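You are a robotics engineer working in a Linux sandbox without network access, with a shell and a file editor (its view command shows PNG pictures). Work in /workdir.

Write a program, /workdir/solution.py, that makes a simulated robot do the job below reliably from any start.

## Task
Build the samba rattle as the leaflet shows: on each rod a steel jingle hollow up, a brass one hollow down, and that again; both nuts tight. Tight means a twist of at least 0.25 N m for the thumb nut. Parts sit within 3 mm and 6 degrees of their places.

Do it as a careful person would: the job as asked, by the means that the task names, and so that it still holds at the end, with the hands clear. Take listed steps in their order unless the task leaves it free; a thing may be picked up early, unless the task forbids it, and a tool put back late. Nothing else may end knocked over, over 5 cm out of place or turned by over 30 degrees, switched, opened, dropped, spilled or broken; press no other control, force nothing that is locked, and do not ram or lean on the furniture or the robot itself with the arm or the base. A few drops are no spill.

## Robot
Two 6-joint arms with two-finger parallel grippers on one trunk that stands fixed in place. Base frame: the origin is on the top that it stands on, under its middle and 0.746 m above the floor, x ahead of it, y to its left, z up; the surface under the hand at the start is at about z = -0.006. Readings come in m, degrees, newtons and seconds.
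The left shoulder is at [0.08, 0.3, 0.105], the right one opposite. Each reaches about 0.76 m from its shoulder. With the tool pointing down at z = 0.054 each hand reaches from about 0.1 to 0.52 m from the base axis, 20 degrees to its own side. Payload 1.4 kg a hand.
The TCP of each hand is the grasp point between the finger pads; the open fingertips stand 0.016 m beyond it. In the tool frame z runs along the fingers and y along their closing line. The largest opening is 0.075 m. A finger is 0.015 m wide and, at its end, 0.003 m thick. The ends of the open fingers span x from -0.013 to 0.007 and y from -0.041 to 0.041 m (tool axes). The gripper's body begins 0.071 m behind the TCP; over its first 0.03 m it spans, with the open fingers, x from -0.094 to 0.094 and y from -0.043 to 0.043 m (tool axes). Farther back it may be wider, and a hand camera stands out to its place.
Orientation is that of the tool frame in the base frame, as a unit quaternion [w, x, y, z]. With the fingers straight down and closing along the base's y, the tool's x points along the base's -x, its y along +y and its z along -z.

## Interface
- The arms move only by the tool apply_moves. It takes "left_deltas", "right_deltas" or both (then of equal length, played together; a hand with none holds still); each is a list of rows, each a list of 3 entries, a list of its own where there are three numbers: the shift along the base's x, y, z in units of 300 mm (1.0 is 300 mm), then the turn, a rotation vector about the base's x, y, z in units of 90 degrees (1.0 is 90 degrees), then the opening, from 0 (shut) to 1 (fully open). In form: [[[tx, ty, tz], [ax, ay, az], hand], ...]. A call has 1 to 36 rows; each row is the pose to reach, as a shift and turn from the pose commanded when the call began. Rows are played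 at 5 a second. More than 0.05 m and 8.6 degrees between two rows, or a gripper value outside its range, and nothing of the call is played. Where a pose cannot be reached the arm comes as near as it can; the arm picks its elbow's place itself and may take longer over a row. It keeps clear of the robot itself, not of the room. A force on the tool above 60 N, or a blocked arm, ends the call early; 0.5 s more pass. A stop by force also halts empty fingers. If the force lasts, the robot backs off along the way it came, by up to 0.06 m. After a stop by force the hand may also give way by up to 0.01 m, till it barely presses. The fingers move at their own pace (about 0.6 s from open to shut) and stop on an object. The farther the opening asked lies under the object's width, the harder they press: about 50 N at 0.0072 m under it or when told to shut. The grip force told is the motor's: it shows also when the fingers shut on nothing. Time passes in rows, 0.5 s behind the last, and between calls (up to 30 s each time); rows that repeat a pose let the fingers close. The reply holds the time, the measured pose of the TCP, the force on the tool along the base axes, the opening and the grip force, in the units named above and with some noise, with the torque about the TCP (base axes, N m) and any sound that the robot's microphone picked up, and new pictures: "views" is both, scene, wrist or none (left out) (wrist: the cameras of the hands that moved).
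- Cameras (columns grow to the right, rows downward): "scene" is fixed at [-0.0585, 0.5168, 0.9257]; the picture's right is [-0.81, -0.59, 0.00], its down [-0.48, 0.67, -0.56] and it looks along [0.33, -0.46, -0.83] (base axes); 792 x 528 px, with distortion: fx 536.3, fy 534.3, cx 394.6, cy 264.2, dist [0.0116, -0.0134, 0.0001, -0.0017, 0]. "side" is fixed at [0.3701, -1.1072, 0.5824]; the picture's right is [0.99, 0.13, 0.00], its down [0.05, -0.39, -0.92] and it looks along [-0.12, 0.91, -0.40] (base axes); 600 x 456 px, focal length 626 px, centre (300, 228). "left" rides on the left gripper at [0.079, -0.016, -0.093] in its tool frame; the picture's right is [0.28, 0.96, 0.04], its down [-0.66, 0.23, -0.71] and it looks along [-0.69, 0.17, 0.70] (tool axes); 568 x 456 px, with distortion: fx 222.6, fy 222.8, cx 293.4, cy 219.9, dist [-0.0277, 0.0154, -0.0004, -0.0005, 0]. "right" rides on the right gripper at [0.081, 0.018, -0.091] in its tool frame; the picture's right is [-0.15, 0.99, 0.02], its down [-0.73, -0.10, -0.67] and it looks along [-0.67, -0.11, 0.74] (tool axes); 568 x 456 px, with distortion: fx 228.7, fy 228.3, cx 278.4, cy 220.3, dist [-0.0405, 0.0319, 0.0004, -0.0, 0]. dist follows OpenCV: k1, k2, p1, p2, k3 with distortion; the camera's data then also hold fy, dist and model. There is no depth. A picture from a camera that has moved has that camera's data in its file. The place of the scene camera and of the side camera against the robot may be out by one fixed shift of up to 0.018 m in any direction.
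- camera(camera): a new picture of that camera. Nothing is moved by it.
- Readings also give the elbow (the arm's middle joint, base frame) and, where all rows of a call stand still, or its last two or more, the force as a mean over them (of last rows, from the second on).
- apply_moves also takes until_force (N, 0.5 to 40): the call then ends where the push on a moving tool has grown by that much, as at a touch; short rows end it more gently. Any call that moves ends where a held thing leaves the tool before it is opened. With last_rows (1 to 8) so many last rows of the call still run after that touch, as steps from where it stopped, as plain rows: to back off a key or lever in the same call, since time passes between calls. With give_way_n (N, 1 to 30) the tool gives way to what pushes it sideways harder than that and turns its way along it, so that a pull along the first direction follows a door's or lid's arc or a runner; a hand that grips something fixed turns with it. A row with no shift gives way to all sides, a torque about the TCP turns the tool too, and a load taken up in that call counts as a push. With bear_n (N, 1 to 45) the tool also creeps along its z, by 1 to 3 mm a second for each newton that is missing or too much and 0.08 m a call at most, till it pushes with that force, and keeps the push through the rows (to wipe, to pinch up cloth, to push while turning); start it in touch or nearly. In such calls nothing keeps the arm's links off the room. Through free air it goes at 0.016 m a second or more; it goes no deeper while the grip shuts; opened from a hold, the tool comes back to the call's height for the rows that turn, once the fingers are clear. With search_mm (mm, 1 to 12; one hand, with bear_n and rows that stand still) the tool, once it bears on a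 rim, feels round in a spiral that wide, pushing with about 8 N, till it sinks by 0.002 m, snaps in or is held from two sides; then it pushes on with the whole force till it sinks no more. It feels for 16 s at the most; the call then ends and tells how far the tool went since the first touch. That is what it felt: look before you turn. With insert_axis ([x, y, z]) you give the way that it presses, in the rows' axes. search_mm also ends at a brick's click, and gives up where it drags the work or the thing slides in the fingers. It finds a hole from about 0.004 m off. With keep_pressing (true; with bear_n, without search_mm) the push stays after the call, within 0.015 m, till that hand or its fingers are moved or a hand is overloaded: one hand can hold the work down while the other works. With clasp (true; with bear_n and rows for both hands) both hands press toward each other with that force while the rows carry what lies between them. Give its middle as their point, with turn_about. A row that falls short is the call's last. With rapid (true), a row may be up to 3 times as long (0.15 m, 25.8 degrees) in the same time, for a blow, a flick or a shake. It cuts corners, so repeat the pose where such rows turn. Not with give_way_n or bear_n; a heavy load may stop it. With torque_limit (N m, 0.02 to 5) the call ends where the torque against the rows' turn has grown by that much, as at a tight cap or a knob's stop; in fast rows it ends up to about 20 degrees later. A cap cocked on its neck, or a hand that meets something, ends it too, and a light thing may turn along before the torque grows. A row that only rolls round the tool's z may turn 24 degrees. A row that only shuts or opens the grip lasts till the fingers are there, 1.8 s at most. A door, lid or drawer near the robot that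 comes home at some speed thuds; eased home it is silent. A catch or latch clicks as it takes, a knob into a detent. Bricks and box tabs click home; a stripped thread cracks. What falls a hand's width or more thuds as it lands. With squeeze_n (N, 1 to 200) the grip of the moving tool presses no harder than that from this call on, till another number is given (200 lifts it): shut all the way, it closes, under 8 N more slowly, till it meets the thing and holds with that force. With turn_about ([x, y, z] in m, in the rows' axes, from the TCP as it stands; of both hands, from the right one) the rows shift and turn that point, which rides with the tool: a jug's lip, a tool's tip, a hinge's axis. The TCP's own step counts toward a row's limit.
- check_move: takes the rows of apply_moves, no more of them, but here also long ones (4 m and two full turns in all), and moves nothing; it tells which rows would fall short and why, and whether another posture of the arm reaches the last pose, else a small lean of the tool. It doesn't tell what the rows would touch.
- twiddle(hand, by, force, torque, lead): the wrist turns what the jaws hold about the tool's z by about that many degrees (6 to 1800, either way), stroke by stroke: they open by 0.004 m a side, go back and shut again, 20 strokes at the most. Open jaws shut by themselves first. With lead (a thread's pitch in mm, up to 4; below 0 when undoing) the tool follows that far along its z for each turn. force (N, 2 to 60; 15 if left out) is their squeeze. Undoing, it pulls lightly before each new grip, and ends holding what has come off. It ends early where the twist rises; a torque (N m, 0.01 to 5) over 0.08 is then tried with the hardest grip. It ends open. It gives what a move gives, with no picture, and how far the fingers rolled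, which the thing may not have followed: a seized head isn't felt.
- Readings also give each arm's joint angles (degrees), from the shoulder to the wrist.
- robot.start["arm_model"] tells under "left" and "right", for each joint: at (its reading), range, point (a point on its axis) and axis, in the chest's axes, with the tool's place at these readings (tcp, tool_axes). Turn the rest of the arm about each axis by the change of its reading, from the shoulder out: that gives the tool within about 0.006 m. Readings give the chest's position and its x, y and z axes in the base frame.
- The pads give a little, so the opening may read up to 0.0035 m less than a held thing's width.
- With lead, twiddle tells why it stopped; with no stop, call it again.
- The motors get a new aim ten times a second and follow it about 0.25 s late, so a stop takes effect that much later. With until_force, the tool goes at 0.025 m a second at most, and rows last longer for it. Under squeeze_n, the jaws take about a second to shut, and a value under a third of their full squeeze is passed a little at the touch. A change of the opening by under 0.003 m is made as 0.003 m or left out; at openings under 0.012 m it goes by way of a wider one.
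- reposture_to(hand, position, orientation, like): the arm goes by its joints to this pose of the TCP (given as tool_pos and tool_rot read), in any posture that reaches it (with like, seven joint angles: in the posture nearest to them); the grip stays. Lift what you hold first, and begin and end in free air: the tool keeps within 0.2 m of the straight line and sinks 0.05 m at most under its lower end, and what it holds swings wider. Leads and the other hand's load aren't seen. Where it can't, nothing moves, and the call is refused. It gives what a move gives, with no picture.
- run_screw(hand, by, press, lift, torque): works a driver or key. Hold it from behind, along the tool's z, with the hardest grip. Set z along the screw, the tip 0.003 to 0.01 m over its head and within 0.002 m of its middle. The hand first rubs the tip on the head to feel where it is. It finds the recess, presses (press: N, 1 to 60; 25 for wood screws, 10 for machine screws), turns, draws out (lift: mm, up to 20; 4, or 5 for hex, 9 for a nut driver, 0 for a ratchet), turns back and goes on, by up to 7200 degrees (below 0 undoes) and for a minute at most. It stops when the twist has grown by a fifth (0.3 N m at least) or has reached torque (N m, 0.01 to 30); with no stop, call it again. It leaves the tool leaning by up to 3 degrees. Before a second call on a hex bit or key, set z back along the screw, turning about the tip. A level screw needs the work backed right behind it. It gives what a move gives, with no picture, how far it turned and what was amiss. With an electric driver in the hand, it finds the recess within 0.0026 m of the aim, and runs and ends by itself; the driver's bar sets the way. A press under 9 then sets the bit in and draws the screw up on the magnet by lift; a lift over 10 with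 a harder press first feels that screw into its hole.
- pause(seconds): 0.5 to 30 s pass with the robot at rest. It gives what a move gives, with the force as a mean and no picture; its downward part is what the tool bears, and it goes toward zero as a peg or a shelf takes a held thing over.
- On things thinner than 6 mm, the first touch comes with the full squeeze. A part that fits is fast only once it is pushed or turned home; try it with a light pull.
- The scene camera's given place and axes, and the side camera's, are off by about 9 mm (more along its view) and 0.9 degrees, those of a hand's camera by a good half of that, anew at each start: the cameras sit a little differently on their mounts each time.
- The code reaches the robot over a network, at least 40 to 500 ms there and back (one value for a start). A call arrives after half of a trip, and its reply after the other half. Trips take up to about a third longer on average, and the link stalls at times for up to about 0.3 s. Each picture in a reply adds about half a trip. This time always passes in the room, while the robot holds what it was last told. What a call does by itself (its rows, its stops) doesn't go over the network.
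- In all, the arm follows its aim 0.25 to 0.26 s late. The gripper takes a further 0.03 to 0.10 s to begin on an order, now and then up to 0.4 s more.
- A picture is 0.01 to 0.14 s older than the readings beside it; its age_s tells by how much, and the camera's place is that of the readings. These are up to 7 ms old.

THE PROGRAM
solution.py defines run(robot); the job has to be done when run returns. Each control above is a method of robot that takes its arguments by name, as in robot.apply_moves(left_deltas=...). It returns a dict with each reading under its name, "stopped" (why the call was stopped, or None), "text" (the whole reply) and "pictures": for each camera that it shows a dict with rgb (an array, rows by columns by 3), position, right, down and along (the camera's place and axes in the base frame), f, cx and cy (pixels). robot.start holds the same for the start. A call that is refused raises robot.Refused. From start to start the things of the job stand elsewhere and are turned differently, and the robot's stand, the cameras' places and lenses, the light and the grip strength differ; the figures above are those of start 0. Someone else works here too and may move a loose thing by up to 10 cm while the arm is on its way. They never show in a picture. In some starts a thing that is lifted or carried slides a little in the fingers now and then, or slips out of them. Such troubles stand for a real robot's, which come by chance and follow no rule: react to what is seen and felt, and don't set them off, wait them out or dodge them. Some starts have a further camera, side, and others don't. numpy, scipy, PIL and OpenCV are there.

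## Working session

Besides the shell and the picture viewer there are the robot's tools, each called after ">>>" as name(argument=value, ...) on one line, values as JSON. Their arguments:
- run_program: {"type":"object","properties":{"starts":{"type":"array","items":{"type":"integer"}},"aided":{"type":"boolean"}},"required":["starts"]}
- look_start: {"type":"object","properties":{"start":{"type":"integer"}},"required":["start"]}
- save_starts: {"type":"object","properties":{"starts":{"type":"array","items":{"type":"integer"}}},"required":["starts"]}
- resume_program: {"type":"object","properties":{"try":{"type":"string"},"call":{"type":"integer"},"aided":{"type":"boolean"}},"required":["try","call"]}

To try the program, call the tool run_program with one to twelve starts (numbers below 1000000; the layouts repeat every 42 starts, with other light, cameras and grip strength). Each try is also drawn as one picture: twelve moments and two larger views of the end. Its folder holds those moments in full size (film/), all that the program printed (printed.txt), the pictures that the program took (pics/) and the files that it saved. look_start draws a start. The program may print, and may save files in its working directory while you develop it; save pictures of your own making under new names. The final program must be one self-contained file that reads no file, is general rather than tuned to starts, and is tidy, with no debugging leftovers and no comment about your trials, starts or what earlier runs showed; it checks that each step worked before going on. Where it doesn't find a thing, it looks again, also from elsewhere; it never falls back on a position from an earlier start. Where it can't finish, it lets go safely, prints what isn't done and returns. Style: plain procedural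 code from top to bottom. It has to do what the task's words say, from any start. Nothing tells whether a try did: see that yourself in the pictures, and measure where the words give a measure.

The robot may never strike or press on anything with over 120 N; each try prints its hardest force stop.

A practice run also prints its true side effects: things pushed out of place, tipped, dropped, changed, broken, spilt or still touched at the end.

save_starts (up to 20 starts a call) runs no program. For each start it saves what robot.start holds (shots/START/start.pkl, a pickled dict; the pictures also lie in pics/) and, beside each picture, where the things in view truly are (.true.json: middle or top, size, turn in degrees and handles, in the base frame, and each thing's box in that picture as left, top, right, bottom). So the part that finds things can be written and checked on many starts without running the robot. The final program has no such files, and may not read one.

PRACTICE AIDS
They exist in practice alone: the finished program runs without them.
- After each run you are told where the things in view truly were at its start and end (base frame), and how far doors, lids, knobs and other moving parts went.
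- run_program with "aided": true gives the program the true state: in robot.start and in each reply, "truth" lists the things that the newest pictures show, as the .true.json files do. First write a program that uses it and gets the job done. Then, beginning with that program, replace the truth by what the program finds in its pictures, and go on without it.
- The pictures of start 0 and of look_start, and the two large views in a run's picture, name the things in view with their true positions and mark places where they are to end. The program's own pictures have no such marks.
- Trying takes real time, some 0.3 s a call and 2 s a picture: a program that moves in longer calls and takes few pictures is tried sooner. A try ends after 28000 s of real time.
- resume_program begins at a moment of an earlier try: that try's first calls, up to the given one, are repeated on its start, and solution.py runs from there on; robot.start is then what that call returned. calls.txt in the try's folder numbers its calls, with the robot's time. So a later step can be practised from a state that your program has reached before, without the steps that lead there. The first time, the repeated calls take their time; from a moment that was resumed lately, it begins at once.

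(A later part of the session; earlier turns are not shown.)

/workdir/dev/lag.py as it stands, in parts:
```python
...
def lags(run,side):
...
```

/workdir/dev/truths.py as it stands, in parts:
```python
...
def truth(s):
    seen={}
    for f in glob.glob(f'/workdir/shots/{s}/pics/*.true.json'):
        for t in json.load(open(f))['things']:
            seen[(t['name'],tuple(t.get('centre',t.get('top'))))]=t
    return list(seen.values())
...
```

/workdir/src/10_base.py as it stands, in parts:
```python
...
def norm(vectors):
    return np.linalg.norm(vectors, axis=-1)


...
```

```bash
cd /workdir; cat src/45_rough.py src/47_fine.py src/48_table.py; cat dev/state.py dev/sk.py dev/replay.py dev/t0.py dev/lag.py
```

```text
# ---------------------------------------------------------------- the table from above

CELL = 2 * MM
MAP = np.stack(np.meshgrid(np.arange(-0.2, 0.9, CELL), np.arange(-0.9, 1.0, CELL), [0.0]), axis=-1)[:, :, 0]


def from_above(view, height, *images):
    """Images of a view, as they fall on the cells of the map at this height."""
    places = pixels(view, MAP + UP * height)
    return [sample(image, places) for image in images]


def rough_calibration(arm, views):
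    """Find the joints' offsets from marks that show in several pictures."""
    sift = cv2.SIFT_create(contrastThreshold=0.012)
    seen = []
    for view in views:
        grey, mask = from_above(view, 10 * MM, view.image.mean(axis=2).clip(0, 255).astype(np.uint8), view.mask)
        spots = sift.detect(grey, cv2.erode(mask, np.ones((9, 9), np.uint8)))
        spots = {spot.pt: cv2.KeyPoint(*spot.pt, spot.size, 0, 0, spot.octave) for spot in spots if spot.size < 8}
        spots, looks = sift.compute(grey, list(spots.values()))
        points = np.array([(*spot.pt, 0) for spot in spots]).reshape(-1, 3) * CELL + MAP[0, 0] + UP * 10 * MM
        seen.append((points, looks, unit(carry(inverse(view.camera), points))))
    pairs = []
    for (i, (points, looks, rays)), (j, (others, other_looks, other_rays)) in combinations(enumerate(seen), 2):
        if min(len(points), len(others)) > 2:
            for best, second in cv2.BFMatcher().knnMatch(looks, other_looks, 2):
                a, b = best.queryIdx, best.trainIdx
                if best.distance < min(200, 0.8 * second.distance) and norm(points[a] - others[b]) < 70 * MM:
                    pairs.append((i, j, rays[a], other_rays[b]))
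    first, second, first_rays, second_rays = map(np.array, zip(*pairs))

    def misses(change):
        errors = ERROR_MEAN + np.r_[change, np.zeros(12)] * ERROR_SPREAD
        cameras = np.array([true_pose(arm, view.joints, errors) @ arm.mount for view in views])
        a = np.einsum("nij,nj->ni", cameras[first, :3, :3], first_rays)
        b = np.einsum("nij,nj->ni", cameras[second, :3, :3], second_rays)
        base = cameras[second, :3, 3] - cameras[first, :3, 3]
        across_a, across_b = np.cross(base, a), np.cross(base, b)
        apart = 250 * (across_a * b).sum(axis=1) / (np.hypot(norm(across_a), norm(across_b)) + 1e-9)
        return np.r_[np.sign(apart) * np.sqrt(np.log1p((apart / slack) ** 2)) * 0.5, change]

    change = np.zeros(6)
    for slack in (8, 3, 1):
        change = least_squares(misses, change).x
    arm.errors = ERROR_MEAN + np.r_[change, np.zeros(12)] * ERROR_SPREAD
    start = views[0].joints
    arm.errors[6:9] = chain(arm, start)[0][:3, 3] + UP * 5 * MM - true_pose(arm, start)[:3, 3]
    for view in views:
        place_view(view)
    arm.dbg = len(first), np.percentile(np.abs(misses(change)) * 2, [25, 50, 75])  # dev


def blended(views, height, image_of):
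    """One map from many views, each cell mostly from the views nearest to it."""
    total, weights = 0, 1e-9
    for view in views:
        image, mask = from_above(view, height, image_of(view), view.mask)
        weight = mask / norm(MAP - view.camera[:3, 3]) ** 6
        total, weights = total + image * weight, weights + weight
    return np.where(weights > 1e-9, total / weights, np.nan).astype(np.float32)


def candidates(views, kind, region=True):
    """Likely poses for parts of a kind, the likeliest first: where the map has their colour and shape."""
    if kind in ("frame", "rail"):
        rim = np.vstack([corners(np.linspace(-118, 118, 10), (-17, 17), [0]), corners((-125, 125), (-8, 0, 8), [0])])
        outward = np.where(np.abs(rim) >= [125 * MM, 17 * MM, 1], np.sign(rim), 0)
        turns = np.arange(0, 180, 2) * DEG
    else:
        rim = ring(BODIES[kind][0][0, 0] / MM, 0, count=16)
        outward, turns = unit(rim), [0]
    level = blended(views, max(STORED_AT[kind], 12 * MM), lambda view: likeness(view, kind))
    plain = np.nan_to_num(level, nan=np.nanmedian(level))
    cells = np.flatnonzero((cv2.morphologyEx(plain, cv2.MORPH_GRADIENT, np.ones((25, 25))) > 0.3) & region)
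    scores, headings = np.zeros(level.size), np.zeros(level.size)
    for turn in turns:
        inner, outer = [np.round((rim + side * outward) @ rot(-UP * turn) / CELL).astype(int) @ [1, level.shape[1], 0]
                        for side in (-5 * MM, 7 * MM)]
        score = np.mean([np.nan_to_num(level.take(cells + a, mode="clip") - level.take(cells + b, mode="clip"),
                                       nan=0.1).clip(-0.5, 0.5) for a, b in zip(inner, outer)], axis=0) * 2
        better = score > scores[cells]
        scores[cells[better]], headings[cells[better]] = score[better], turn
    scores = cv2.GaussianBlur(scores.reshape(level.shape), (0, 0), 0.8).ravel()
    places, found = MAP.reshape(-1, 3), []
    while scores.max() > 0.4 and len(found) < 12:
        best = scores.argmax()
        found.append(pose(places[best] + UP * STORED_AT[kind], rot(UP * headings[best])))
        found[-1][3, 0] = scores[best] * 1e-12  # dev
        scores[norm(places - places[best]) < max(1.5 * norm(rim).max(), 20 * MM)] = 0
    return found


def fine_calibration(arms, views):
    """Fit the arms' errors, together with the places of the larger parts, to those parts' edges."""
    kinds, guesses = zip(*[(kind, place) for kind, count in (("frame", 1), ("rail", 1), ("steel", 6), ("brass", 6))
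                           for place in candidates(views, kind)[:count]])
    places, expected = list(guesses), [arm.errors for arm in arms]
    spread = np.concatenate([ERROR_SPREAD] * 2 + [
        leeway(10, 0.1, 0.05, 3) if kind == "frame" else leeway(10, 0.5, 1, 3) for kind in kinds])
    for reach in (12, 9, 6, 4, 3, 3, 2, 2):
        rows = []
        for view in views:
            arm, column = view.arm, 18 * (view.arm is arms[1])
            twists = np.array([step_between(view.tool, true_pose(arm, view.joints, arm.errors + 1e-6 * one)) / 1e-6
                               for one in np.eye(18)])
            for index, (kind, place) in enumerate(zip(kinds, places)):
                if norm(place[:3, 3] - view.camera[:3, 3]) < 0.48:
                    terms = edge_terms(view, kind, place, reach)[0] * 0.4
                    shifts = twists[:, :3] + np.cross(twists[:, 3:], place[:3, 3] - view.tool[:3, 3])
                    row = np.zeros((len(terms), len(spread) + 1))
                    row[:, column:column + 18] = -terms[:, :6] @ np.c_[shifts, twists[:, 3:]].T
                    row[:, 36 + 6 * index:42 + 6 * index], row[:, -1] = terms[:, :6], terms[:, 6]
                    rows.append(row)
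        straying = [arm.errors - errors for arm, errors in zip(arms, expected)] + list(map(step_between, guesses, places))
        step = best_step(np.vstack(rows), np.concatenate(straying), spread)
        for arm, change in zip(arms, step[:36].reshape(2, 18)):
            arm.errors = arm.errors + change
        places = list(map(nudged, places, step[36:].reshape(-1, 6)))
        for view in views:
            place_view(view)
    arms[0].dbg = kinds, guesses, places, np.vstack(rows)[:, -1]  # dev


def table_map(views, middle):
    """For each cell of the map, how far it lies inside the open table, clear of walls and leaflet."""
    red, green, blue = [blended(views, 0, lambda view: np.log(view.image[..., channel] + 3)) for channel in range(3)]
    tint = cv2.GaussianBlur(np.nan_to_num(np.dstack([red - green + 0.02, 0.5 * (blue - green)])), (0, 0), 1)
    usual = np.median(tint[norm(MAP - middle) < 0.25], axis=0)
    wooden = (tint[..., 0] > 0.1) & (tint[..., 1] < -0.08)
    plain = (tint @ usual > 0.55 * usual @ usual) & (unit(tint) @ unit(usual) > 0.85) | wooden
    plain = cv2.morphologyEx(plain.astype(np.uint8), cv2.MORPH_OPEN, np.ones((3, 3), np.uint8))
    outline = max(cv2.findContours(plain, cv2.RETR_EXTERNAL, cv2.CHAIN_APPROX_SIMPLE)[0], key=cv2.contourArea)
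    inside = cv2.morphologyEx(cv2.fillPoly(np.zeros_like(plain), [outline], 1), cv2.MORPH_CLOSE,
                              cv2.getStructuringElement(cv2.MORPH_ELLIPSE, (25, 25)))
    global DBG; DBG = plain, np.exp(np.dstack([blue, green, red]))  # dev
    return CELL * (cv2.distanceTransform(inside, cv2.DIST_L2, 5) - cv2.distanceTransform(1 - inside, cv2.DIST_L2, 5))
import sys,pickle,zlib,base64,numpy as np
s=pickle.load(open(sys.argv[1],'rb'));s.table=(s.table/0.004).round().clip(-30,30).astype(np.int8)
open('/tmp/state.py','w').write('\n_STATE=%r\n'%base64.b64encode(zlib.compress(pickle.dumps(s),9)))
# sk.py run cols scale [x0,y0,x1,y1] calls... (a-b for ranges; suffix r = raw)
exec(open('/workdir/dev/t0.py').read())
def getview(R,i,shop):
    side,cam,tool,op,q,things=R.L[i][2]['sketch'];arm=shop.arms[side=='right'];arm.opening=op;arm.joints=q;arm.play=0
    v=make_view(arm,R.get(i)['pictures'][side]);v.camera,v.tool=cam,tool;return v,things
def getshop(R): return pickle.load(open(sorted(glob.glob(R.dir+'/shop*.pkl'),key=lambda f:(len(f),f))[0],'rb'))
def draw(v,things,sc,crop=None,gamma=0.75):
    im=cv2.resize((255*(bgr(v)/255)**gamma).astype(np.uint8),None,fx=sc,fy=sc,interpolation=cv2.INTER_CUBIC if sc>1 else cv2.INTER_AREA)
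    m=v.mask;v.mask=hand_mask(v,True)
    for k,p in things: dots(im,silhouettes(v,BODIES[k]+MARKS[k],p)[1],(255,0,255) if k=='frame' else (0,0,255),sc)
    v.mask=m
    if crop is not None: c=[int(x*sc) for x in crop];im=im[c[1]:c[3],c[0]:c[2]]
    return im
if __name__=='__main__':
    R=Replay(sys.argv[1]);cols=int(sys.argv[2]);sc=float(sys.argv[3]);A=sys.argv[4:];crop=None;shop=getshop(R)
    if ',' in A[0]: crop=list(map(int,A.pop(0).split(',')))
    I=[]
    for a in A: a=list(map(int,a.split('-')));I+=[i for i in range(a[0],min(a[-1]+1,len(R.L))) if R.L[i][2]['pictures']]
    ims=[draw(*getview(R,i,shop),sc,crop) if 'sketch' in R.L[i][2] else cv2.resize(list(R.get(i)['pictures'].values())[0]['rgb'][...,::-1],None,fx=sc,fy=sc) for i in I]
    mont(ims,cols,'/tmp/a.png',1,I)
import pickle,glob,cv2,numpy as np,sys,os
sys.path.insert(0,'/workdir/dev')
from mont import mont
np.set_printoptions(precision=2,suppress=True,linewidth=200)
def source(extra=()):
    return ''.join(open(f).read() for f in sorted(glob.glob('/workdir/src/*.py'))+list(extra))
class End(BaseException): pass
class Replay:
    class Refused(Exception): pass
    def __init__(s,run):
        s.dir=f'/workdir/runs/{run}';s.L=pickle.load(open(s.dir+'/log.pkl','rb'));s.i=0
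        for c in('left','right','scene','side'):
            fs=sorted(glob.glob(f'{s.dir}/pics/*_{c}.png'),key=lambda f:int(os.path.basename(f).split('_')[0]))
            ps=[r['pictures'][c] for _,_,r in s.L if c in r['pictures']]
            for p,f in zip(ps[::-1],fs[::-1]):p['file']=f
        s.start=s.get(0)
    def get(s,i):
        r=dict(s.L[i][2]);r['pictures']={c:{**p,'rgb':cv2.imread(p['file'])[...,::-1].copy()} for c,p in r['pictures'].items() if 'file' in p};return r
    def __getattr__(s,name):
        if name.startswith('__'): raise AttributeError(name)
        def f(**kw):
            if name=='check_move' and (s.i+1>=len(s.L) or s.L[s.i+1][0]!=name): return dict(text='',stopped=None,pictures={})
            s.i+=1
            while s.i<len(s.L) and name!='check_move' and s.L[s.i][0]=='check_move': s.i+=1
            if s.i>=len(s.L) or s.L[s.i][0]!=name: raise End(s.i)
            if 'refused' in s.L[s.i][2]: raise s.Refused(s.L[s.i][2]['refused'])
            return s.get(s.i)
        return f
import sys,time;sys.path.insert(0,'/workdir/dev')
from replay import *
exec(source())
STARTS=(3,12,14,21,22,24,26,29,33,37)
def load(s,run=None):
    R=Replay(run or f'007_start{s}');arms=[make_arm(R,h) for h in('left','right')];V={}
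    for a in arms:
        V[a.side]=[make_view(a,R.start['pictures'][a.side])]
        for i in range(1,len(R.L)):
            if 'left_tool_pos' not in R.L[i][2]: continue
            take_readings(a,R.L[i][2])
            if a.side in R.L[i][2]['pictures'] and a.joints[0]>-25*DEG: V[a.side].append(make_view(a,R.get(i)['pictures'][a.side]))
    T={}
    for _,_,r in R.L:
        for t in r.get('truth',[]): T[t['name'],tuple(np.round(t['centre'],2))]=t
    return R,arms,V,list(T.values())
def bgr(v): return np.clip(v.image[...,::-1],0,255).astype(np.uint8).copy()
def dots(im,uv,col,s=1):
    for u in uv:
        if np.abs(u).max()<3000: cv2.circle(im,(int(round((u[0]+.5)*s-.5)),int(round((u[1]+.5)*s-.5))),0 if s<3 else 1,col,-1)
def loadc(s,name='rough'):
    R,arms,V,T=load(s)
    for a,x in zip(arms,pickle.load(open(f'/workdir/dev/cache/{name}{s}.pkl','rb'))):
        a.errors,a.mount,a.balance=x
        for v in V[a.side]:
            v.image=v.image*a.balance;place_view(v);v.mask=hand_mask(v)
    return R,arms,V,T
NUTS={3:[(99,159),(193,149)],12:[(614-360,313),(657-360,354)],14:[(818-720,301),(920-720,228)],21:[(1172-1080,281),(1319-1080,271)],22:[(1622-1440,191),(1662-1440,189)],
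24:[(96,824-560),(137,880-560)],26:[(560-360,949-560),(534-360,1020-560)],29:[(831-720,803-560),(910-720,806-560)],33:[(1272-1080,762-560),(1295-1080,781-560)],37:[(1647-1440,781-560),(1658-1440,826-560)]}
NUTS={s:[np.array([(x/0.8+50)*CELL,(y/0.8+150)*CELL,0])+MAP[0,0] for x,y in v] for s,v in NUTS.items()}
def note(*a): pass
if os.path.exists('/tmp/a.png'): os.remove('/tmp/a.png')
exec(open('/workdir/dev/t0.py').read())
def ikc(a,T,q):
    for _ in range(8): q=q+np.linalg.lstsq(jacobian(a,q),step_between(chain(a,q)[0],T),rcond=1e-4)[0]
    return q
def lags(run,side):
    R=Replay(run);a=make_arm(R,side);C=chain(a,a.joints)[0];out=[]
    for i,(n,kw,r) in enumerate(R.L):
        if n=='apply_moves' and side+'_deltas' in kw:
            q0=a.joints;take_readings(a,r);row=kw[side+'_deltas'][-1]
            if r['stopped'] or 'out of reach' in r['text']: C=chain(a,a.joints)[0];out.append(None);continue
            C=nudged(C,np.r_[np.array(row[0])*.3,np.array(row[1])*np.pi/2])
            out.append((i,a.joints/DEG,(a.joints-q0)/DEG,(ikc(a,C,a.joints)-a.joints)/DEG,norm((chain(a,a.joints)[0][:3,3]-a.points[0])[:2]),r[side+'_ft_force']))
    return out
if __name__=='__main__':
  for run in sys.argv[1:]:
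    for side in('left','right'):
        L=lags(run,side);nres=sum(l is None for l in L)
        if nres: L=L[:L.index(None)]
        d=np.array([l[2] for l in L]);g=np.array([l[3] for l in L])
        up=[np.median(g[d[:,j]>3,j]) for j in range(6)];dn=[np.median(g[d[:,j]<-3,j]) for j in range(6)]
        print(run,side,len(L),nres,'mid',(np.array(up)+dn)/2,'half',(np.array(up)-dn)/2)
```

View /workdir/start0/pics/000_scene.png

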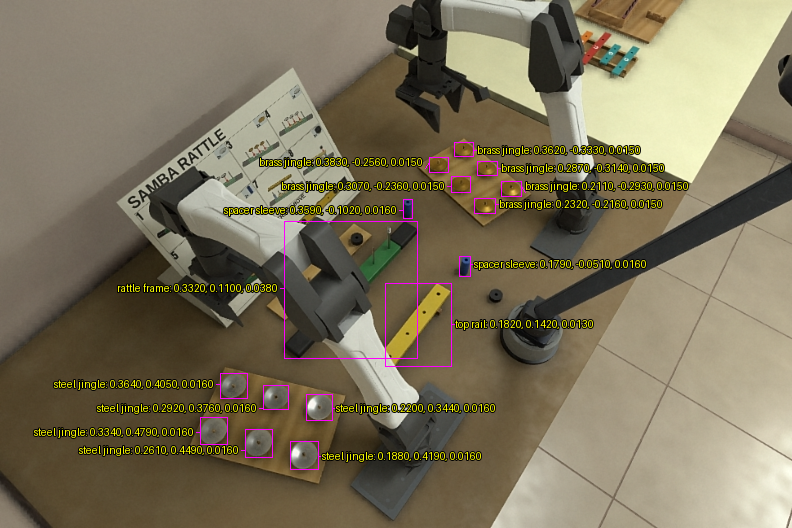

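```bash
cd /workdir && ls runs | tail -20; ls runs/008_start1; head -150 runs/008_start1/printed.txt | cut -c1-170 | tail -110
```

```text
004_start0
005_start0
005_start1
005_start2
006_start1
007_start12
007_start14
007_start21
007_start22
007_start24
007_start26
007_start29
007_start3
007_start33
007_start37
008_start0
008_start1
008_start3
009_start1
calls.txt
film
film.png
log.pkl
pics
printed.txt
shop186.pkl
shop262.pkl
shop301.pkl
shop55.pkl
solution.py
55 find nut [553.56 203.62  16.7 ] 0 0.17
55 find nut [ 89.4  290.49   7.53] 0 0.25
checkpoint 55
55 PLAN steel -56 left (6, np.float64(0.0), np.float64(0.02))
59 part [-0.23 -0.5   0.9  -1.24 -0.19 -0.19] 0.94
61 part [-0.01 -0.11  0.04  0.47  0.1  -0.31] 0.95
62 nudge [-0.   -0.32  0.   -0.29  0.    0.  ] [-0.01 -0.14  0.02 -0.27 -0.02  0.11]
63 gripped 41.9 47.3 [-0.7   0.    6.21]
67 frame [-0.58  0.56 -0.52  0.04 -0.02 -0.04] 0.62
67 held [-0.31  0.36  0.1  -0.4   1.15  0.05] 3.3 0.45
69 frame [-0.77  1.1   1.02 -0.03  0.04  0.07] 0.57
69 held [-0.1  -0.    0.47  0.98 -0.35 -0.16] 1.1 0.7
69 miss [ 0.41 -0.31 -0.87] -0.0
70 sunk [ 0.44 -0.44  0.87] [-1.7, 1.0, 2.5]
71 frame [-0.13  0.53  0.81 -0.03  0.01 -0.03] 0.58
71 held [-0.03  0.08 -0.02  0.27 -1.23 -0.03] 1.0 0.69
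72 down [-0.51 -0.01 26.36] [0.2, -0.6, 1.2]
76 frame [-0.12 -1.4  -0.2   0.03  0.01 -0.09] 0.54
76 PLAN steel 0 left (0, np.float64(0.0), np.float64(0.02))
79 part [ 0.45 -0.07  0.64  0.68 -0.09 -0.64] 0.95
81 nudge [-0.    0.    0.    0.    0.42  0.  ] [ 0.02  0.04 -0.02  0.05  0.39 -0.03]
83 part [-0.55 -0.38  0.04 -0.03 -0.04 -0.2 ] 0.89
84 nudge [ 0.   -0.39  0.    0.18  0.24  0.  ] [-0.06 -0.05  0.03  0.09  0.19  0.02]
85 nudge [-0.   -0.43  0.    0.    0.    0.  ] [ 0.17 -0.01 -0.01 -0.1  -0.03  0.01]
86 nudge [-0.   -0.42  0.    0.17  0.    0.  ] [ 0.05 -0.35 -0.02  0.14 -0.09 -0.02]
87 gripped 41.599999999999994 41.6 [0.7  0.   6.71]
91 frame [ 0.8   0.26 -0.1   0.01 -0.03  0.02] 0.63
91 held [ 1.13 -0.46 -2.61 -0.49 -0.23  0.01] 8.0 0.31
93 frame [-0.06  0.21  0.71  0.01  0.02 -0.02] 0.68
93 held [-0.59  0.24  0.07  0.48 -1.24  0.04] 1.0 0.41
93 miss [ 0.15 -0.02 -0.85] -0.0
94 sunk [ 0.61 -0.64  7.1 ] [-1.5, 1.5, 0.0]
95 frame [-0.19 -0.04  0.83  0.03  0.02 -0.02] 0.69
95 held [-1.05  0.38  1.51  0.29 -1.1  -0.03] 0.9 0.42
96 down [ 0.42 -1.04 28.95] [0.3, -0.3, 0.9]
100 frame [-0.07 -1.   -0.2   0.   -0.   -0.09] 0.57
100 PLAN brass -56 right (6, np.float64(0.0), np.float64(0.04))
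105 part [-2.05 -1.    1.9   0.32 -0.05 -0.88] 0.95
106 nudge [-0.    0.    0.    0.41  0.26  0.  ] [0.02 0.07 0.39 0.62 0.18 0.01]
109 part [-1.37  0.35  0.96 -0.38  1.06  0.39] 0.82
110 nudge [ 0.   -0.    0.    0.   -0.27  0.  ] [-0.12 -0.09  0.05  0.06 -0.37 -0.11]
111 gripped 42.6 52.5 [-0.23  0.    7.01]
115 frame [-0.67  2.16 -0.06 -0.08 -0.01  0.3 ] 0.34
115 held [-2.06 -0.36  1.68  1.47 -3.06 -0.18] 10.6 0.84
117 frame [-1.19 -0.8   0.06 -0.04 -0.05  0.03] 0.27
117 held [-0.08  0.07  0.02 -0.01  0.12 -0.01] 4.1 0.83
117 miss [-0.54  1.11 -4.57] 0.0
118 nudge [-0.    0.65  0.   -0.15 -0.39  0.  ] [ 0.03  0.17  0.04 -0.34 -0.5   0.01]
119 nudge [-0.    0.46  0.    0.14  0.    0.  ] [0.01 0.16 0.03 0.05 0.09 0.  ]
120 nudge [0.   0.27 0.   0.1  0.   0.  ] [-0.04  0.    0.    0.    0.02 -0.02]
121 nudge [0.   0.27 0.   0.1  0.   0.  ] [0. 0. 0. 0. 0. 0.]
122 nudge [0.   0.27 0.   0.1  0.   0.  ] [0. 0. 0. 0. 0. 0.]
123 nudge [0.   0.27 0.   0.1  0.   0.  ] [0. 0. 0. 0. 0. 0.]
124 nudge [0.   0.27 0.   0.1  0.   0.  ] [0. 0. 0. 0. 0. 0.]
125 nudge [0.   0.27 0.   0.1  0.   0.  ] [0. 0. 0. 0. 0. 0.]
126 frame [ 0.59 -0.27 -0.5   0.03  0.05  0.08] 0.31
126 held [-0.22 -0.    0.3  -0.25 -0.29 -0.04] 4.1 0.83
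126 miss [ 0.43 -1.06 -2.14] 0.0
127 nudge [0.   0.33 0.   0.07 0.35 0.  ] [-0.11  0.51 -0.15  0.58  0.28  0.01]
128 nudge [ 0.   -0.14  0.   -0.36  0.    0.  ] [ 0.04 -0.06 -0.16 -0.3  -0.11  0.02]
129 frame [ 0.16 -0.01 -0.49  0.06  0.05 -0.05] 0.21
129 held [-0.26 -0.05  0.41  0.21 -0.55 -0.1 ] 4.3 0.82
129 miss [ 0.07 -0.51  0.47] 0.0
130 sunk [ 0.02 -0.37  7.58] [-1.5, -1.2, 0.4]
131 frame [ 0.32 -0.66 -0.79  0.12  0.07  0.13] 0.18
131 held [ 0.    0.03 -0.07  0.16 -0.1  -0.06] 3.1 0.8
132 down [ 0.31 -0.88 28.46] [1.1, 0.2, 1.4]
136 frame [-0.01  1.78 -0.73 -0.08  0.02 -0.16] 0.33
136 PLAN brass 0 right (12, np.float64(0.0), np.float64(0.04))
139 part [-3.57 -0.68  2.73  0.23 -1.76 -0.33] 0.82
142 nudge [-0.   -0.    0.    0.    0.72  0.  ] [ 0.18  0.01 -0.08  0.15  0.85  0.  ]
144 part [-1.21 -0.08  0.56  0.3   0.23  0.43] 0.81
145 nudge [0.   0.   0.   0.15 0.4  0.  ] [ 0.08  0.01 -0.02  0.09  0.13 -0.02]
146 nudge [-0.    0.    0.    0.13  0.39  0.  ] [ 0.02 -0.01  0.02 -0.04 -0.03 -0.03]
147 nudge [-0.    0.    0.    0.11  0.39  0.  ] [ 0.09 -0.   -0.03  0.06  0.09  0.03]
148 nudge [-0.    0.    0.    0.12  0.32  0.  ] [0. 0. 0. 0. 0. 0.]
149 nudge [-0.    0.    0.    0.12  0.32  0.  ] [0. 0. 0. 0. 0. 0.]
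150 nudge [-0.    0.    0.    0.12  0.32  0.  ] [0. 0. 0. 0. 0. 0.]
151 nudge [-0.    0.    0.    0.12  0.32  0.  ] [0. 0. 0. 0. 0. 0.]
152 nudge [-0.    0.    0.    0.12  0.32  0.  ] [0. 0. 0. 0. 0. 0.]
153 gripped 42.6 53.2 [0.71 0.   7.02]
157 frame [-0.12 -0.15 -0.64 -0.04  0.03 -0.19] 0.3
157 held [-2.14 -0.29  1.5  -0.94 -0.16  0.22] 7.3 0.79
159 frame [-0.77 -0.99 -0.88  0.06 -0.03  0.27] 0.27
159 held [ 0.21 -0.09 -0.29 -0.48  0.62  0.07] 1.5 0.69
159 miss [-2.21 -0.06 -6.33] 0.0
161 nudge [ 0.   -0.48  0.    0.16 -0.53  0.  ] [-0.19  0.07 -0.16  0.5  -0.81 -0.18]
162 nudge [ 0.   -0.4   0.   -0.16  0.21  0.  ] [-0.05 -0.07  0.07 -0.4   0.28 -0.02]
163 nudge [-0.   -0.42  0.    0.13  0.    0.  ] [-0.01 -0.29  0.39  0.08 -0.    0.  ]
164 nudge [ 0.   -0.36  0.   -0.23  0.    0.  ] [-0.01 -0.16  0.21 -0.6  -0.08 -0.  ]
165 nudge [ 0.   -0.3   0.    0.14  0.    0.  ] [-0.01 -0.11  0.11  0.04 -0.01 -0.  ]
166 nudge [ 0.   -0.25  0.    0.    0.    0.  ] [ 0.    0.03 -0.06  0.01  0.01  0.  ]
167 nudge [-0.   -0.21  0.    0.09  0.    0.  ] [-0.   -0.12  0.37 -0.02  0.01 -0.  ]
168 frame [-0.48  0.03 -1.3   0.06 -0.07 -0.08] 0.24
168 held [ 0.8   0.34 -1.17  0.46  0.63 -0.09] 1.6 0.73
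168 miss [1.28 1.43 1.22] 0.0
169 nudge [-0.   -0.17  0.   -0.42  0.    0.  ] [-0.01  0.05 -0.12 -0.4  -0.01  0.03]
170 frame [ 0.15 -0.01 -0.89  0.08 -0.07 -0.04] 0.27
170 held [-0.12  0.27  0.63  1.13 -1.19 -0.19] 1.5 0.65
170 miss [ 0.26 -0.57  1.6 ] 0.0
171 nudge [-0.   -0.22  0.    0.09  0.19  0.  ] [-0.05 -0.1   0.26 -0.05  0.32 -0.03]
172 nudge [ 0.   -0.33  0.   -0.08 -0.12  0.  ] [-0.04  0.02 -0.05 -0.25 -0.34  0.  ]
173 nudge [ 0.   -0.29  0.    0.21  0.    0.  ] [-0.01 -0.18  0.31 -0.1   0.03 -0.01]
174 nudge [-0.   -0.31  0.    0.   -0.    0.  ] [-0.01  0.05 -0.09  0.07  0.   -0.  ]
175 nudge [-0.   -0.25  0.    0.1  -0.    0.  ] [ 0.02 -0.05  0.05  0.19  0.07  0.01]
176 nudge [ 0.   -0.29  0.   -0.13 -0.    0.  ] [-0.03  0.04 -0.05 -0.21 -0.05 -0.01]
177 nudge [-0.   -0.25  0.    0.08 -0.    0.  ] [ 0.   -0.13  0.08  0.01  0.07  0.  ]
178 nudge [ 0.   -0.21  0.    0.   -0.    0.  ] [-0.02  0.04 -0.08  0.   -0.06 -0.01]
179 frame [ 0.02  0.12 -0.96  0.18 -0.03  0.08] 0.26
179 held [-0.16 -0.04  0.12  0.4  -0.07 -0.03] 1.8 0.62
```

```bash
cd /workdir && cat dev/m_fric.py; python3 - <<'E'
exec(open('dev/lag.py').read().split("if __name__")[0])
import glob
for run in sorted(glob.glob('runs/009*')):
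    run=run.split('/')[1]
    L=lags(run,'left')
    print(run,len(L))
L=lags('008_start1','left')
for l in L[15:70]:
    print(*l) if l else print(None)
E
```

```text
def run(robot):
    a=make_arm(robot,'left');q=DEG*np.array([20,20,80,75,90,0.]);follow(a,[q,q,q])
    d=np.array([1,-1,1,-1,1,1.])
    def go(tag,path):
        q0=a.joints;r=robot.apply_moves(left_deltas=rows_for(a,path));take_readings(a,r);a.aim=path[-1];note(tag,(a.joints-q0)/DEG*d,(a.aim-a.joints)/DEG*d)
    for step,n,m in((0.5,1,3),(0.003,30,8),(0.015,10,8),(0.05,4,8),(0.2,1,10),(0.2,5,8),(1,1,8)):
        for k in range(m): go((step,n),[a.aim+d*step*DEG*(i+1) for i in range(n)])
    d=-d
    for step,n,m in((1,3,6),(3,1,6)):
        for k in range(m): go((step,n),[a.aim+d*step*DEG*(i+1) for i in range(n)])
    go('still',[a.aim]*5)
009_start1 67
58 [-19.92  -3.23 121.39  57.35  90.1   -2.3 ] [ -0.23   1.58  18.04 -19.56   0.33  -0.  ] [-0.03  0.26  0.54 -0.4   0.33 -0.03] 0.2243820150084755 [0.3, 0.8, 1.1]
60 [-19.79  -0.98 127.36  49.27  89.81  -2.29] [ 0.14  2.26  5.97 -8.08 -0.29  0.01] [ 0.09  0.41  0.44 -0.59 -0.08  0.04] 0.22266575356765061 [-1.2, 0.2, 1.0]
62 [-19.8   -1.12 127.38  49.    89.79  -2.19] [-0.01 -0.14  0.02 -0.27 -0.02  0.11] [ 0.01 -0.75 -0.02 -0.46  0.02 -0.11] 0.2238847849663829 [1.3, 0.2, -1.3]
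63 [-19.69  -1.12 127.38  49.01  89.79  -2.2 ] [ 0.11 -0.    0.    0.    0.   -0.01] [-0.11  0.   -0.   -0.   -0.    0.01] 0.22384908198117362 [-0.1, 0.0, 1.5]
64 [-19.55  -3.24 123.8   54.83  89.89  -1.98] [ 0.14 -2.12 -3.58  5.83  0.1   0.22] [-0.15 -0.4  -1.15  0.74 -0.03 -0.17] 0.2219630248797579 [-1.1, 0.6, -0.7]
65 [-19.7   -5.83 105.07  76.15  89.82  -1.82] [ -0.15  -2.59 -18.74  21.32  -0.07   0.16] [-0.02 -0.15 -1.63  1.07 -0.06  0.  ] 0.22007848835209293 [-0.7, -0.4, -2.1]
66 [ 47.1   36.91  48.61  85.21  87.4  -17.89] [ 66.8   42.74 -56.46   9.06  -2.42 -16.07] [-0.01  0.97 -1.08  0.54 -0.41 -0.31] 0.415586499743102 [-1.8, 0.9, -1.4]
68 [ 47.05  38.46  60.09  76.62  87.61 -17.5 ] [-0.06  1.55 11.48 -8.59  0.21  0.39] [-0.07  0.56  0.47 -0.68 -0.3   0.  ] 0.4138874785361293 [2.3, -1.4, 1.5]
70 [ 47.04  39.11  60.37  76.38  87.6  -17.5 ] [-0.    0.64  0.29 -0.24 -0.01 -0.  ] [ 0.    1.8  -0.29  0.24  0.01  0.  ] 0.41360293782083474 [-1.7, 1.0, 2.5]
72 [ 47.03  38.76  66.68  70.09  87.71 -17.51] [-0.02 -0.35  6.3  -6.29  0.11 -0.  ] [-0.04  0.89  0.97 -0.8  -0.15  0.01] 0.4143836960902868 [0.2, -0.6, 1.2]
73 [ 47.09  38.8   66.81  70.21  87.79 -17.49] [0.06 0.05 0.13 0.12 0.08 0.01] [-0.06 -0.05 -0.13 -0.12 -0.08 -0.01] 0.41324847114040403 [-1.7, 1.2, -1.1]
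74 [ 46.83  39.01  56.68  80.29  87.6  -17.62] [ -0.26   0.21 -10.12  10.08  -0.2   -0.13] [-0.06  1.01 -1.8   1.02  0.12 -0.16] 0.4109696520179931 [-2.7, 2.8, -1.9]
75 [ 46.88  37.31  48.1   86.69  87.81 -17.63] [ 0.05 -1.7  -8.58  6.4   0.21 -0.  ] [ 0.11 -0.99  0.13 -0.11  0.22  0.12] 0.4110231220396678 [4.0, -3.7, 2.2]
77 [-1.7   6.8  92.59 82.2  89.61 -2.23] [-48.58 -30.51  44.49  -4.49   1.8   15.4 ] [-0.63 -0.91  0.78 -0.49  0.42 -0.17] 0.2521106112797981 [2.4, -0.3, 1.7]
78 [ -1.74   8.32 109.58  63.47  89.51  -2.51] [ -0.04   1.52  16.99 -18.73  -0.1   -0.28] [-0.59  0.33  1.04 -0.61 -0.11 -0.65] 0.2530750038755944 [-0.2, 0.0, 1.2]
80 [ -1.99   8.34 109.6   63.56  89.59  -2.59] [-0.25  0.02  0.02  0.1   0.08 -0.08] [-0.3  -0.83  0.79 -0.14  0.13 -0.71] 0.2525398521318801 [1.3, -1.0, -0.9]
81 [ -1.97   8.38 109.58  63.62  89.98  -2.62] [ 0.02  0.04 -0.02  0.05  0.39 -0.03] [-0.02 -0.04  0.02 -0.05  0.5   0.03] 0.25241796364395835 [-0.9, -0.1, 0.1]
82 [ -2.02  10.77 115.57  55.19  89.44  -2.81] [-0.04  2.39  5.99 -8.43 -0.54 -0.19] [-0.3   0.36  0.36 -0.13 -0.35 -0.33] 0.25186398713192865 [0.7, -0.1, 0.1]
84 [ -2.08  10.73 115.6   55.28  89.62  -2.79] [-0.06 -0.05  0.03  0.09  0.19  0.02] [ 0.06 -0.93 -0.03  0.52  0.53 -0.02] 0.2513718307997681 [0.7, -0.1, -1.6]
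85 [ -1.91  10.72 115.59  55.18  89.59  -2.77] [ 0.17 -0.01 -0.01 -0.1  -0.03  0.01] [-0.17 -1.    0.01  0.1   0.03 -0.01] 0.2518385003977917 [1.8, 0.3, -1.0]
86 [ -1.86  10.36 115.57  55.32  89.51  -2.79] [ 0.05 -0.35 -0.02  0.14 -0.09 -0.02] [-0.05 -0.64  0.02  0.46  0.09  0.02] 0.25184909335743794 [0.8, -0.3, -0.9]
87 [ -1.79  10.38 115.56  55.19  89.58  -2.77] [ 0.07  0.02 -0.01 -0.13  0.07  0.02] [-0.07 -0.02  0.01  0.13 -0.07 -0.02] 0.2524114694589991 [0.7, 0.2, 1.1]
88 [ -1.94   8.58 111.79  61.01  89.61  -2.79] [-0.15 -1.8  -3.77  5.82  0.03 -0.02] [ 0.02 -0.61 -0.67  0.32 -0.04  0.02] 0.2512925740942236 [0.1, 0.1, -2.1]
89 [-1.97  6.1  93.49 81.69 89.6  -2.72] [ -0.03  -2.48 -18.3   20.68  -0.01   0.06] [ 0.08 -0.27 -1.21  0.88 -0.17  0.01] 0.2502699195396546 [-1.9, -0.2, -2.5]
90 [ 42.9   26.11  66.4   80.31  88.69 -17.3 ] [ 44.87  20.01 -27.09  -1.38  -0.9  -14.57] [ 0.34  0.1  -0.31 -0.36  0.   -0.18] 0.37205481378376437 [-2.0, 1.6, -1.0]
92 [ 43.05  33.71  69.37  78.2   88.97 -17.17] [ 0.15  7.6   2.97 -2.11  0.28  0.13] [ 0.12  0.36  0.54 -0.52  0.47 -0.02] 0.3714651180799379 [1.2, -0.9, 0.6]
94 [ 43.    35.54  69.51  78.09  88.91 -17.2 ] [-0.05  1.83  0.14 -0.11 -0.06 -0.03] [ 0.05  0.85 -0.14  0.11  0.06  0.03] 0.3706249501224372 [-1.5, 1.5, 0.0]
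96 [ 42.96  36.01  73.72  73.52  88.87 -17.18] [-0.03  0.47  4.21 -4.57 -0.04  0.02] [ 0.09  0.71  0.53 -0.64  0.03  0.18] 0.37061050144902963 [0.3, -0.3, 0.9]
97 [ 42.98  35.99  73.78  73.69  88.88 -17.18] [ 0.01 -0.02  0.06  0.18  0.02  0.  ] [-0.01  0.02 -0.06 -0.18 -0.02 -0.  ] 0.3696282640744316 [-0.9, 1.3, -0.2]
98 [ 42.88  35.86  65.05  83.29  88.92 -17.31] [-0.1  -0.14 -8.73  9.59  0.04 -0.13] [-0.17  0.38 -1.57  0.86  0.01 -0.15] 0.36719725099364026 [-3.6, 2.4, -2.6]
99 [ 42.87  29.14  61.89  85.14  89.29 -17.1 ] [-0.01 -6.71 -3.16  1.85  0.37  0.21] [-0.01 -1.03 -0.17  0.26  0.28  0.2 ] 0.3688426450486594 [3.1, -1.2, 0.4]
101 [-60.41 -12.28 100.43  84.56  90.93  -0.32] [-103.27  -41.42   38.54   -0.58    1.64   16.79] [ 0.16 -0.3   0.15  0.05 -0.46  0.7 ] 0.19361792391192123 [1.8, 2.2, 1.9]
102 [-60.39 -12.36 100.62  84.54  91.    -0.31] [ 0.02 -0.09  0.19 -0.01  0.07  0.01] [ 0.14 -0.22 -0.04  0.06 -0.53  0.69] 0.19296140415904958 [0.8, 0.3, 1.6]
189 [24.3  24.78 57.67 86.19 88.79 -2.8 ] [ 84.68  37.14 -42.95   1.64  -2.22  -2.49] [ 0.35  0.09  0.7  -0.74  0.12  0.03] 0.36991048062414783 [-3.3, 1.1, -2.1]
190 [66.67 43.01 37.63 85.85 88.13 -4.29] [ 42.37  18.23 -20.03  -0.33  -0.65  -1.5 ] [ 0.43  0.58 -0.38  0.01 -0.01 -0.04] 0.4455356157199531 [-2.3, 4.8, -1.6]
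191 [66.98 49.1  44.38 81.08 88.68 -3.92] [ 0.32  6.1   6.75 -4.78  0.55  0.37] [ 0.28  0.65 -0.23  0.08  0.47  0.38] 0.4468301791028264 [-2.9, 5.4, -3.1]
193 [66.82 49.12 44.71 80.79 87.71 -3.88] [-0.16  0.02  0.32 -0.29 -0.97  0.05] [ 0.16 -0.02 -0.32  0.29 -0.17 -0.05] 0.4469277550838005 [2.8, -2.5, 1.2]
194 [66.72 49.15 44.47 81.09 87.77 -3.91] [-0.1   0.03 -0.24  0.3   0.06 -0.03] [ 0.1  -0.81  0.24 -0.3  -0.06  0.03] 0.446456927770456 [0.2, 0.2, -0.9]
195 [67.15 48.35 58.3  68.33 88.81 -3.78] [  0.42  -0.8   13.83 -12.77   1.04   0.12] [ 0.28 -0.52 -0.13  0.19  0.35  0.4 ] 0.4464947472230506 [1.1, -2.2, 0.9]
197 [67.08 48.54 56.2  70.14 88.71 -3.82] [-0.06  0.18 -2.1   1.82 -0.1  -0.04] [ 0.07  0.65 -0.64  0.57 -0.09  0.43] 0.4477780960543127 [-1.6, 3.7, -0.3]
198 [67.01 48.56 55.99 70.3  88.02 -3.78] [-0.07  0.02 -0.21  0.16 -0.69  0.04] [ 0.07 -0.02  0.21 -0.16 -0.23 -0.04] 0.44799963616679067 [-1.2, 4.3, 0.8]
199 [66.93 48.58 55.97 70.69 88.23 -3.82] [-0.09  0.02 -0.02  0.4   0.2  -0.03] [0.09 0.72 0.02 0.17 0.48 0.03] 0.44637910064240893 [-0.5, 1.5, 0.9]
200 [67.   48.49 56.11 70.02 88.15 -3.78] [ 0.08 -0.09  0.14 -0.67 -0.07  0.03] [-0.08  0.82 -0.14  0.01  0.07 -0.03] 0.44872301243141133 [0.7, -0.6, 1.2]
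201 [67.09 48.46 56.17 70.08 88.19 -3.81] [ 0.08 -0.03  0.06  0.06  0.04 -0.03] [-0.08  0.03 -0.06  0.63 -0.04  0.03] 0.4482668310212949 [1.6, -1.9, 1.1]
202 [67.09 48.46 56.17 70.08 88.19 -3.81] [0. 0. 0. 0. 0. 0.] [ 0.    0.   -0.    0.62  0.    0.  ] 0.4482668310212949 [1.3, -2.7, 0.7]
203 [67.09 48.46 56.17 70.08 88.19 -3.81] [0. 0. 0. 0. 0. 0.] [ 0.    0.   -0.    0.62  0.    0.  ] 0.4482668310212949 [0.7, -2.5, 0.5]
204 [67.09 48.46 56.17 70.08 88.19 -3.81] [0. 0. 0. 0. 0. 0.] [ 0.    0.   -0.    0.62  0.    0.  ] 0.4482668310212949 [1.6, -2.5, 0.4]
205 [67.02 48.5  56.2  70.13 88.1  -3.78] [-0.06  0.04  0.04  0.05 -0.09  0.03] [ 0.06 -0.04 -0.04 -0.05  0.09 -0.03] 0.4478726952129236 [-1.2, 1.1, 1.2]
206 [66.93 48.66 50.99 75.33 88.12 -3.88] [-0.1   0.15 -5.21  5.2   0.03 -0.1 ] [-0.06  0.57 -1.31  1.01  0.02 -0.1 ] 0.44710855979134 [-1.2, 1.6, -0.3]
207 [66.67 36.94 48.37 77.99 87.8  -3.88] [ -0.26 -11.71  -2.63   2.66  -0.33   0.  ] [-0.17 -0.88  0.19 -0.48 -0.24  0.05] 0.44495834431018905 [2.9, -7.9, 3.2]
208 [28.4  10.18 87.62 76.92 89.3  -3.4 ] [-38.27 -26.76  39.25  -1.08   1.5    0.48] [-0.01 -1.27  1.33 -0.21  0.27  0.24] 0.29588732294873904 [2.2, -1.5, 0.8]
210 [28.68  9.51 94.09 71.69 88.91 -3.59] [ 0.28 -0.68  6.47 -5.23 -0.39 -0.19] [ 0.36 -0.58  0.34 -0.49 -0.21  0.38] 0.2917775181428211 [2.1, -0.4, 1.1]
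212 [28.45 10.05 94.   71.29 88.91 -3.56] [-0.23  0.54 -0.09 -0.41 -0.01  0.03] [ 0.11  0.67 -0.65 -0.44  0.28  0.42] 0.2940571481267779 [-2.0, 0.7, -0.2]
213 [28.51  9.97 94.09 71.2  88.59 -3.61] [ 0.06 -0.08  0.09 -0.09 -0.31 -0.04] [-0.06  0.08 -0.09 -0.45 -0.28  0.04] 0.2940132734217278 [-0.6, -0.2, -1.0]
214 [28.46  9.99 94.09 70.89 88.85 -3.63] [-0.05  0.01 -0.   -0.31  0.25 -0.02] [ 0.05 -0.01  0.   -0.23  0.4   0.02] 0.2953400528021095 [0.5, 0.0, 1.0]
```

```bash
cd /workdir && cat dev/truths.py; ls shots | wc -l; cat shots/0/pics/000_scene.true.json | head -c 1500
```

```text
import json,glob,pickle,sys,numpy as np
def truth(s):
    seen={}
    for f in glob.glob(f'/workdir/shots/{s}/pics/*.true.json'):
        for t in json.load(open(f))['things']:
            seen[(t['name'],tuple(t.get('centre',t.get('top'))))]=t
    return list(seen.values())
if __name__=='__main__':
  for s in list(range(20,46))+[84,85]:
    T=truth(s)
    o=f'{s}: '
    for n in ('steel jingle','brass jingle'):
        c=np.array([t['centre'] for t in T if t['name']==n]); o+=f"{n[:2]}{len(c)} {c.mean(0)[0]:.2f},{c.mean(0)[1]:.2f} | "
    for t in T:
        if 'jingle' not in t['name']: o+=f"{t['name'].split()[-1]} {t['centre'][0]:.2f},{t['centre'][1]:.2f} "+(f"y{t['yaw']:.0f}" if 'slee' not in t['name'] else f"t{t['tilt']}")+' | '
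    print(o)
48
{"time_s": 0.0, "things": [{"name": "rattle frame", "centre": [0.332, 0.11, 0.038], "size": [0.37, 0.037, 0.089], "yaw": -91.0, "tilt": 0, "foot_top_z": [-0.006, 0.083], "box": [284, 221, 417, 358]}, {"name": "steel jingle", "centre": [0.188, 0.419, 0.016], "size": [0.044, 0.042, 0.005], "yaw": -68.0, "tilt": 0, "foot_top_z": [0.014, 0.019], "box": [290, 441, 318, 469]}, {"name": "steel jingle", "centre": [0.261, 0.449, 0.016], "size": [0.044, 0.042, 0.005], "yaw": -86.0, "tilt": 0, "foot_top_z": [0.014, 0.019], "box": [245, 429, 272, 457]}, {"name": "steel jingle", "centre": [0.334, 0.479, 0.016], "size": [0.044, 0.042, 0.005], "yaw": 107.0, "tilt": 0, "foot_top_z": [0.014, 0.019], "box": [200, 417, 227, 444]}, {"name": "steel jingle", "centre": [0.22, 0.344, 0.016], "size": [0.044, 0.042, 0.005], "yaw": 96.0, "tilt": 0, "foot_top_z": [0.014, 0.019], "box": [306, 394, 332, 420]}, {"name": "steel jingle", "centre": [0.292, 0.376, 0.016], "size": [0.044, 0.042, 0.005], "yaw": 116.0, "tilt": 0, "foot_top_z": [0.014, 0.019], "box": [263, 385, 288, 409]}, {"name": "steel jingle", "centre": [0.364, 0.405, 0.016], "size": [0.044, 0.042, 0.005], "yaw": 106.0, "tilt": 0, "foot_top_z": [0.014, 0.019], "box": [220, 373, 247, 398]}, {"name": "brass jingle", "centre": [0.232, -0.216, 0.015], "size": [0.044, 0.042, 0.005], "yaw": -103.0, "tilt": 0, "foot_top_z": [0.012, 0.017], "box": [474, 198, 495, 213]}, {"name": "brass jingle", "centre": [0.307, -0.236, 0.015], "size": [0.044, 0.042, 
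```

```bash
cd /workdir && python3 - <<'E'
import sys;sys.path.insert(0,'dev')
from truths import *
for s in range(42):
    T=[t for t in truth(s) if t['name']=='rattle frame']
    if not T: print(s,'none');continue
    t=T[0];c=np.array(t['centre'][:2]);a=np.radians(t['yaw']);d=np.array([np.cos(a),np.sin(a)])
    o=[]
    for k in(-1,1):
        p=c+k*.106*d;o.append([round(np.linalg.norm(p-[.06,y]),2) for y in(.3,-.3)])
    print(s,c,t['yaw'],[list(map(float,x)) for x in o])
E
```

```text
0 [0.332 0.11 ] -91.0 [[0.29, 0.58], [0.4, 0.41]]
1 [0.335 0.052] -80.0 [[0.29, 0.52], [0.46, 0.38]]
2 [0.333 0.086] -83.0 [[0.28, 0.56], [0.43, 0.4]]
3 [ 0.312 -0.047] -86.0 [[0.34, 0.43], [0.52, 0.3]]
4 [0.323 0.099] -102.0 [[0.3, 0.58], [0.39, 0.38]]
5 [0.362 0.117] -100.0 [[0.33, 0.61], [0.4, 0.42]]
6 [0.309 0.105] -105.0 [[0.29, 0.58], [0.37, 0.38]]
7 [0.342 0.17 ] -121.0 [[0.34, 0.65], [0.32, 0.44]]
8 [0.328 0.078] -83.0 [[0.28, 0.55], [0.43, 0.39]]
9 [ 0.354 -0.003] -84.0 [[0.35, 0.49], [0.51, 0.36]]
10 [ 0.318 -0.115] -85.0 [[0.4, 0.38], [0.59, 0.28]]
11 [0.334 0.045] 103.0 [[0.47, 0.38], [0.29, 0.51]]
12 [0.32  0.094] -132.0 [[0.35, 0.58], [0.34, 0.37]]
13 [ 0.306 -0.127] -91.0 [[0.41, 0.37], [0.59, 0.25]]
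14 [0.378 0.203] -122.0 [[0.37, 0.7], [0.32, 0.49]]
15 [0.319 0.   ] -80.0 [[0.31, 0.47], [0.49, 0.34]]
16 [0.311 0.001] -101.0 [[0.33, 0.49], [0.46, 0.3]]
17 [0.376 0.071] -100.0 [[0.36, 0.58], [0.45, 0.4]]
18 [0.345 0.221] -98.0 [[0.3, 0.69], [0.33, 0.5]]
19 [0.354 0.224] -93.0 [[0.3, 0.7], [0.34, 0.51]]
20 [0.326 0.07 ] -81.0 [[0.28, 0.54], [0.44, 0.39]]
21 [0.295 0.21 ] -78.0 [[0.21, 0.65], [0.32, 0.48]]
22 [ 0.299 -0.045] -93.0 [[0.34, 0.44], [0.51, 0.28]]
23 [0.373 0.142] -103.0 [[0.34, 0.64], [0.39, 0.45]]
24 [0.319 0.087] -92.0 [[0.28, 0.56], [0.41, 0.38]]
25 [0.319 0.242] -83.0 [[0.25, 0.69], [0.32, 0.51]]
26 [0.256 0.319] -74.0 [[0.21, 0.74], [0.24, 0.56]]
27 [0.318 0.183] -95.0 [[0.27, 0.65], [0.33, 0.45]]
28 [0.273 0.089] -94.0 [[0.24, 0.54], [0.38, 0.35]]
29 [0.201 0.404] 170.0 [[0.26, 0.73], [0.13, 0.72]]
30 [0.355 0.149] -126.0 [[0.36, 0.64], [0.33, 0.43]]
31 [0.346 0.093] -98.0 [[0.32, 0.58], [0.41, 0.4]]
32 [0.301 0.09 ] -89.0 [[0.26, 0.55], [0.4, 0.37]]
33 [0.332 0.035] -91.0 [[0.32, 0.52], [0.46, 0.35]]
34 [0.299 0.19 ] -84.0 [[0.23, 0.64], [0.33, 0.46]]
35 [0.342 0.025] -101.0 [[0.35, 0.52], [0.46, 0.34]]
36 [ 0.344 -0.02 ] -94.0 [[0.36, 0.48], [0.51, 0.33]]
37 [0.337 0.063] -99.0 [[0.32, 0.55], [0.43, 0.37]]
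38 [0.383 0.049] -97.0 [[0.37, 0.56], [0.47, 0.39]]
39 [0.345 0.031] -88.0 [[0.33, 0.52], [0.47, 0.37]]
40 [0.329 0.097] -88.0 [[0.28, 0.57], [0.41, 0.4]]
41 [0.22  0.294] 82.0 [[0.18, 0.51], [0.2, 0.72]]
```

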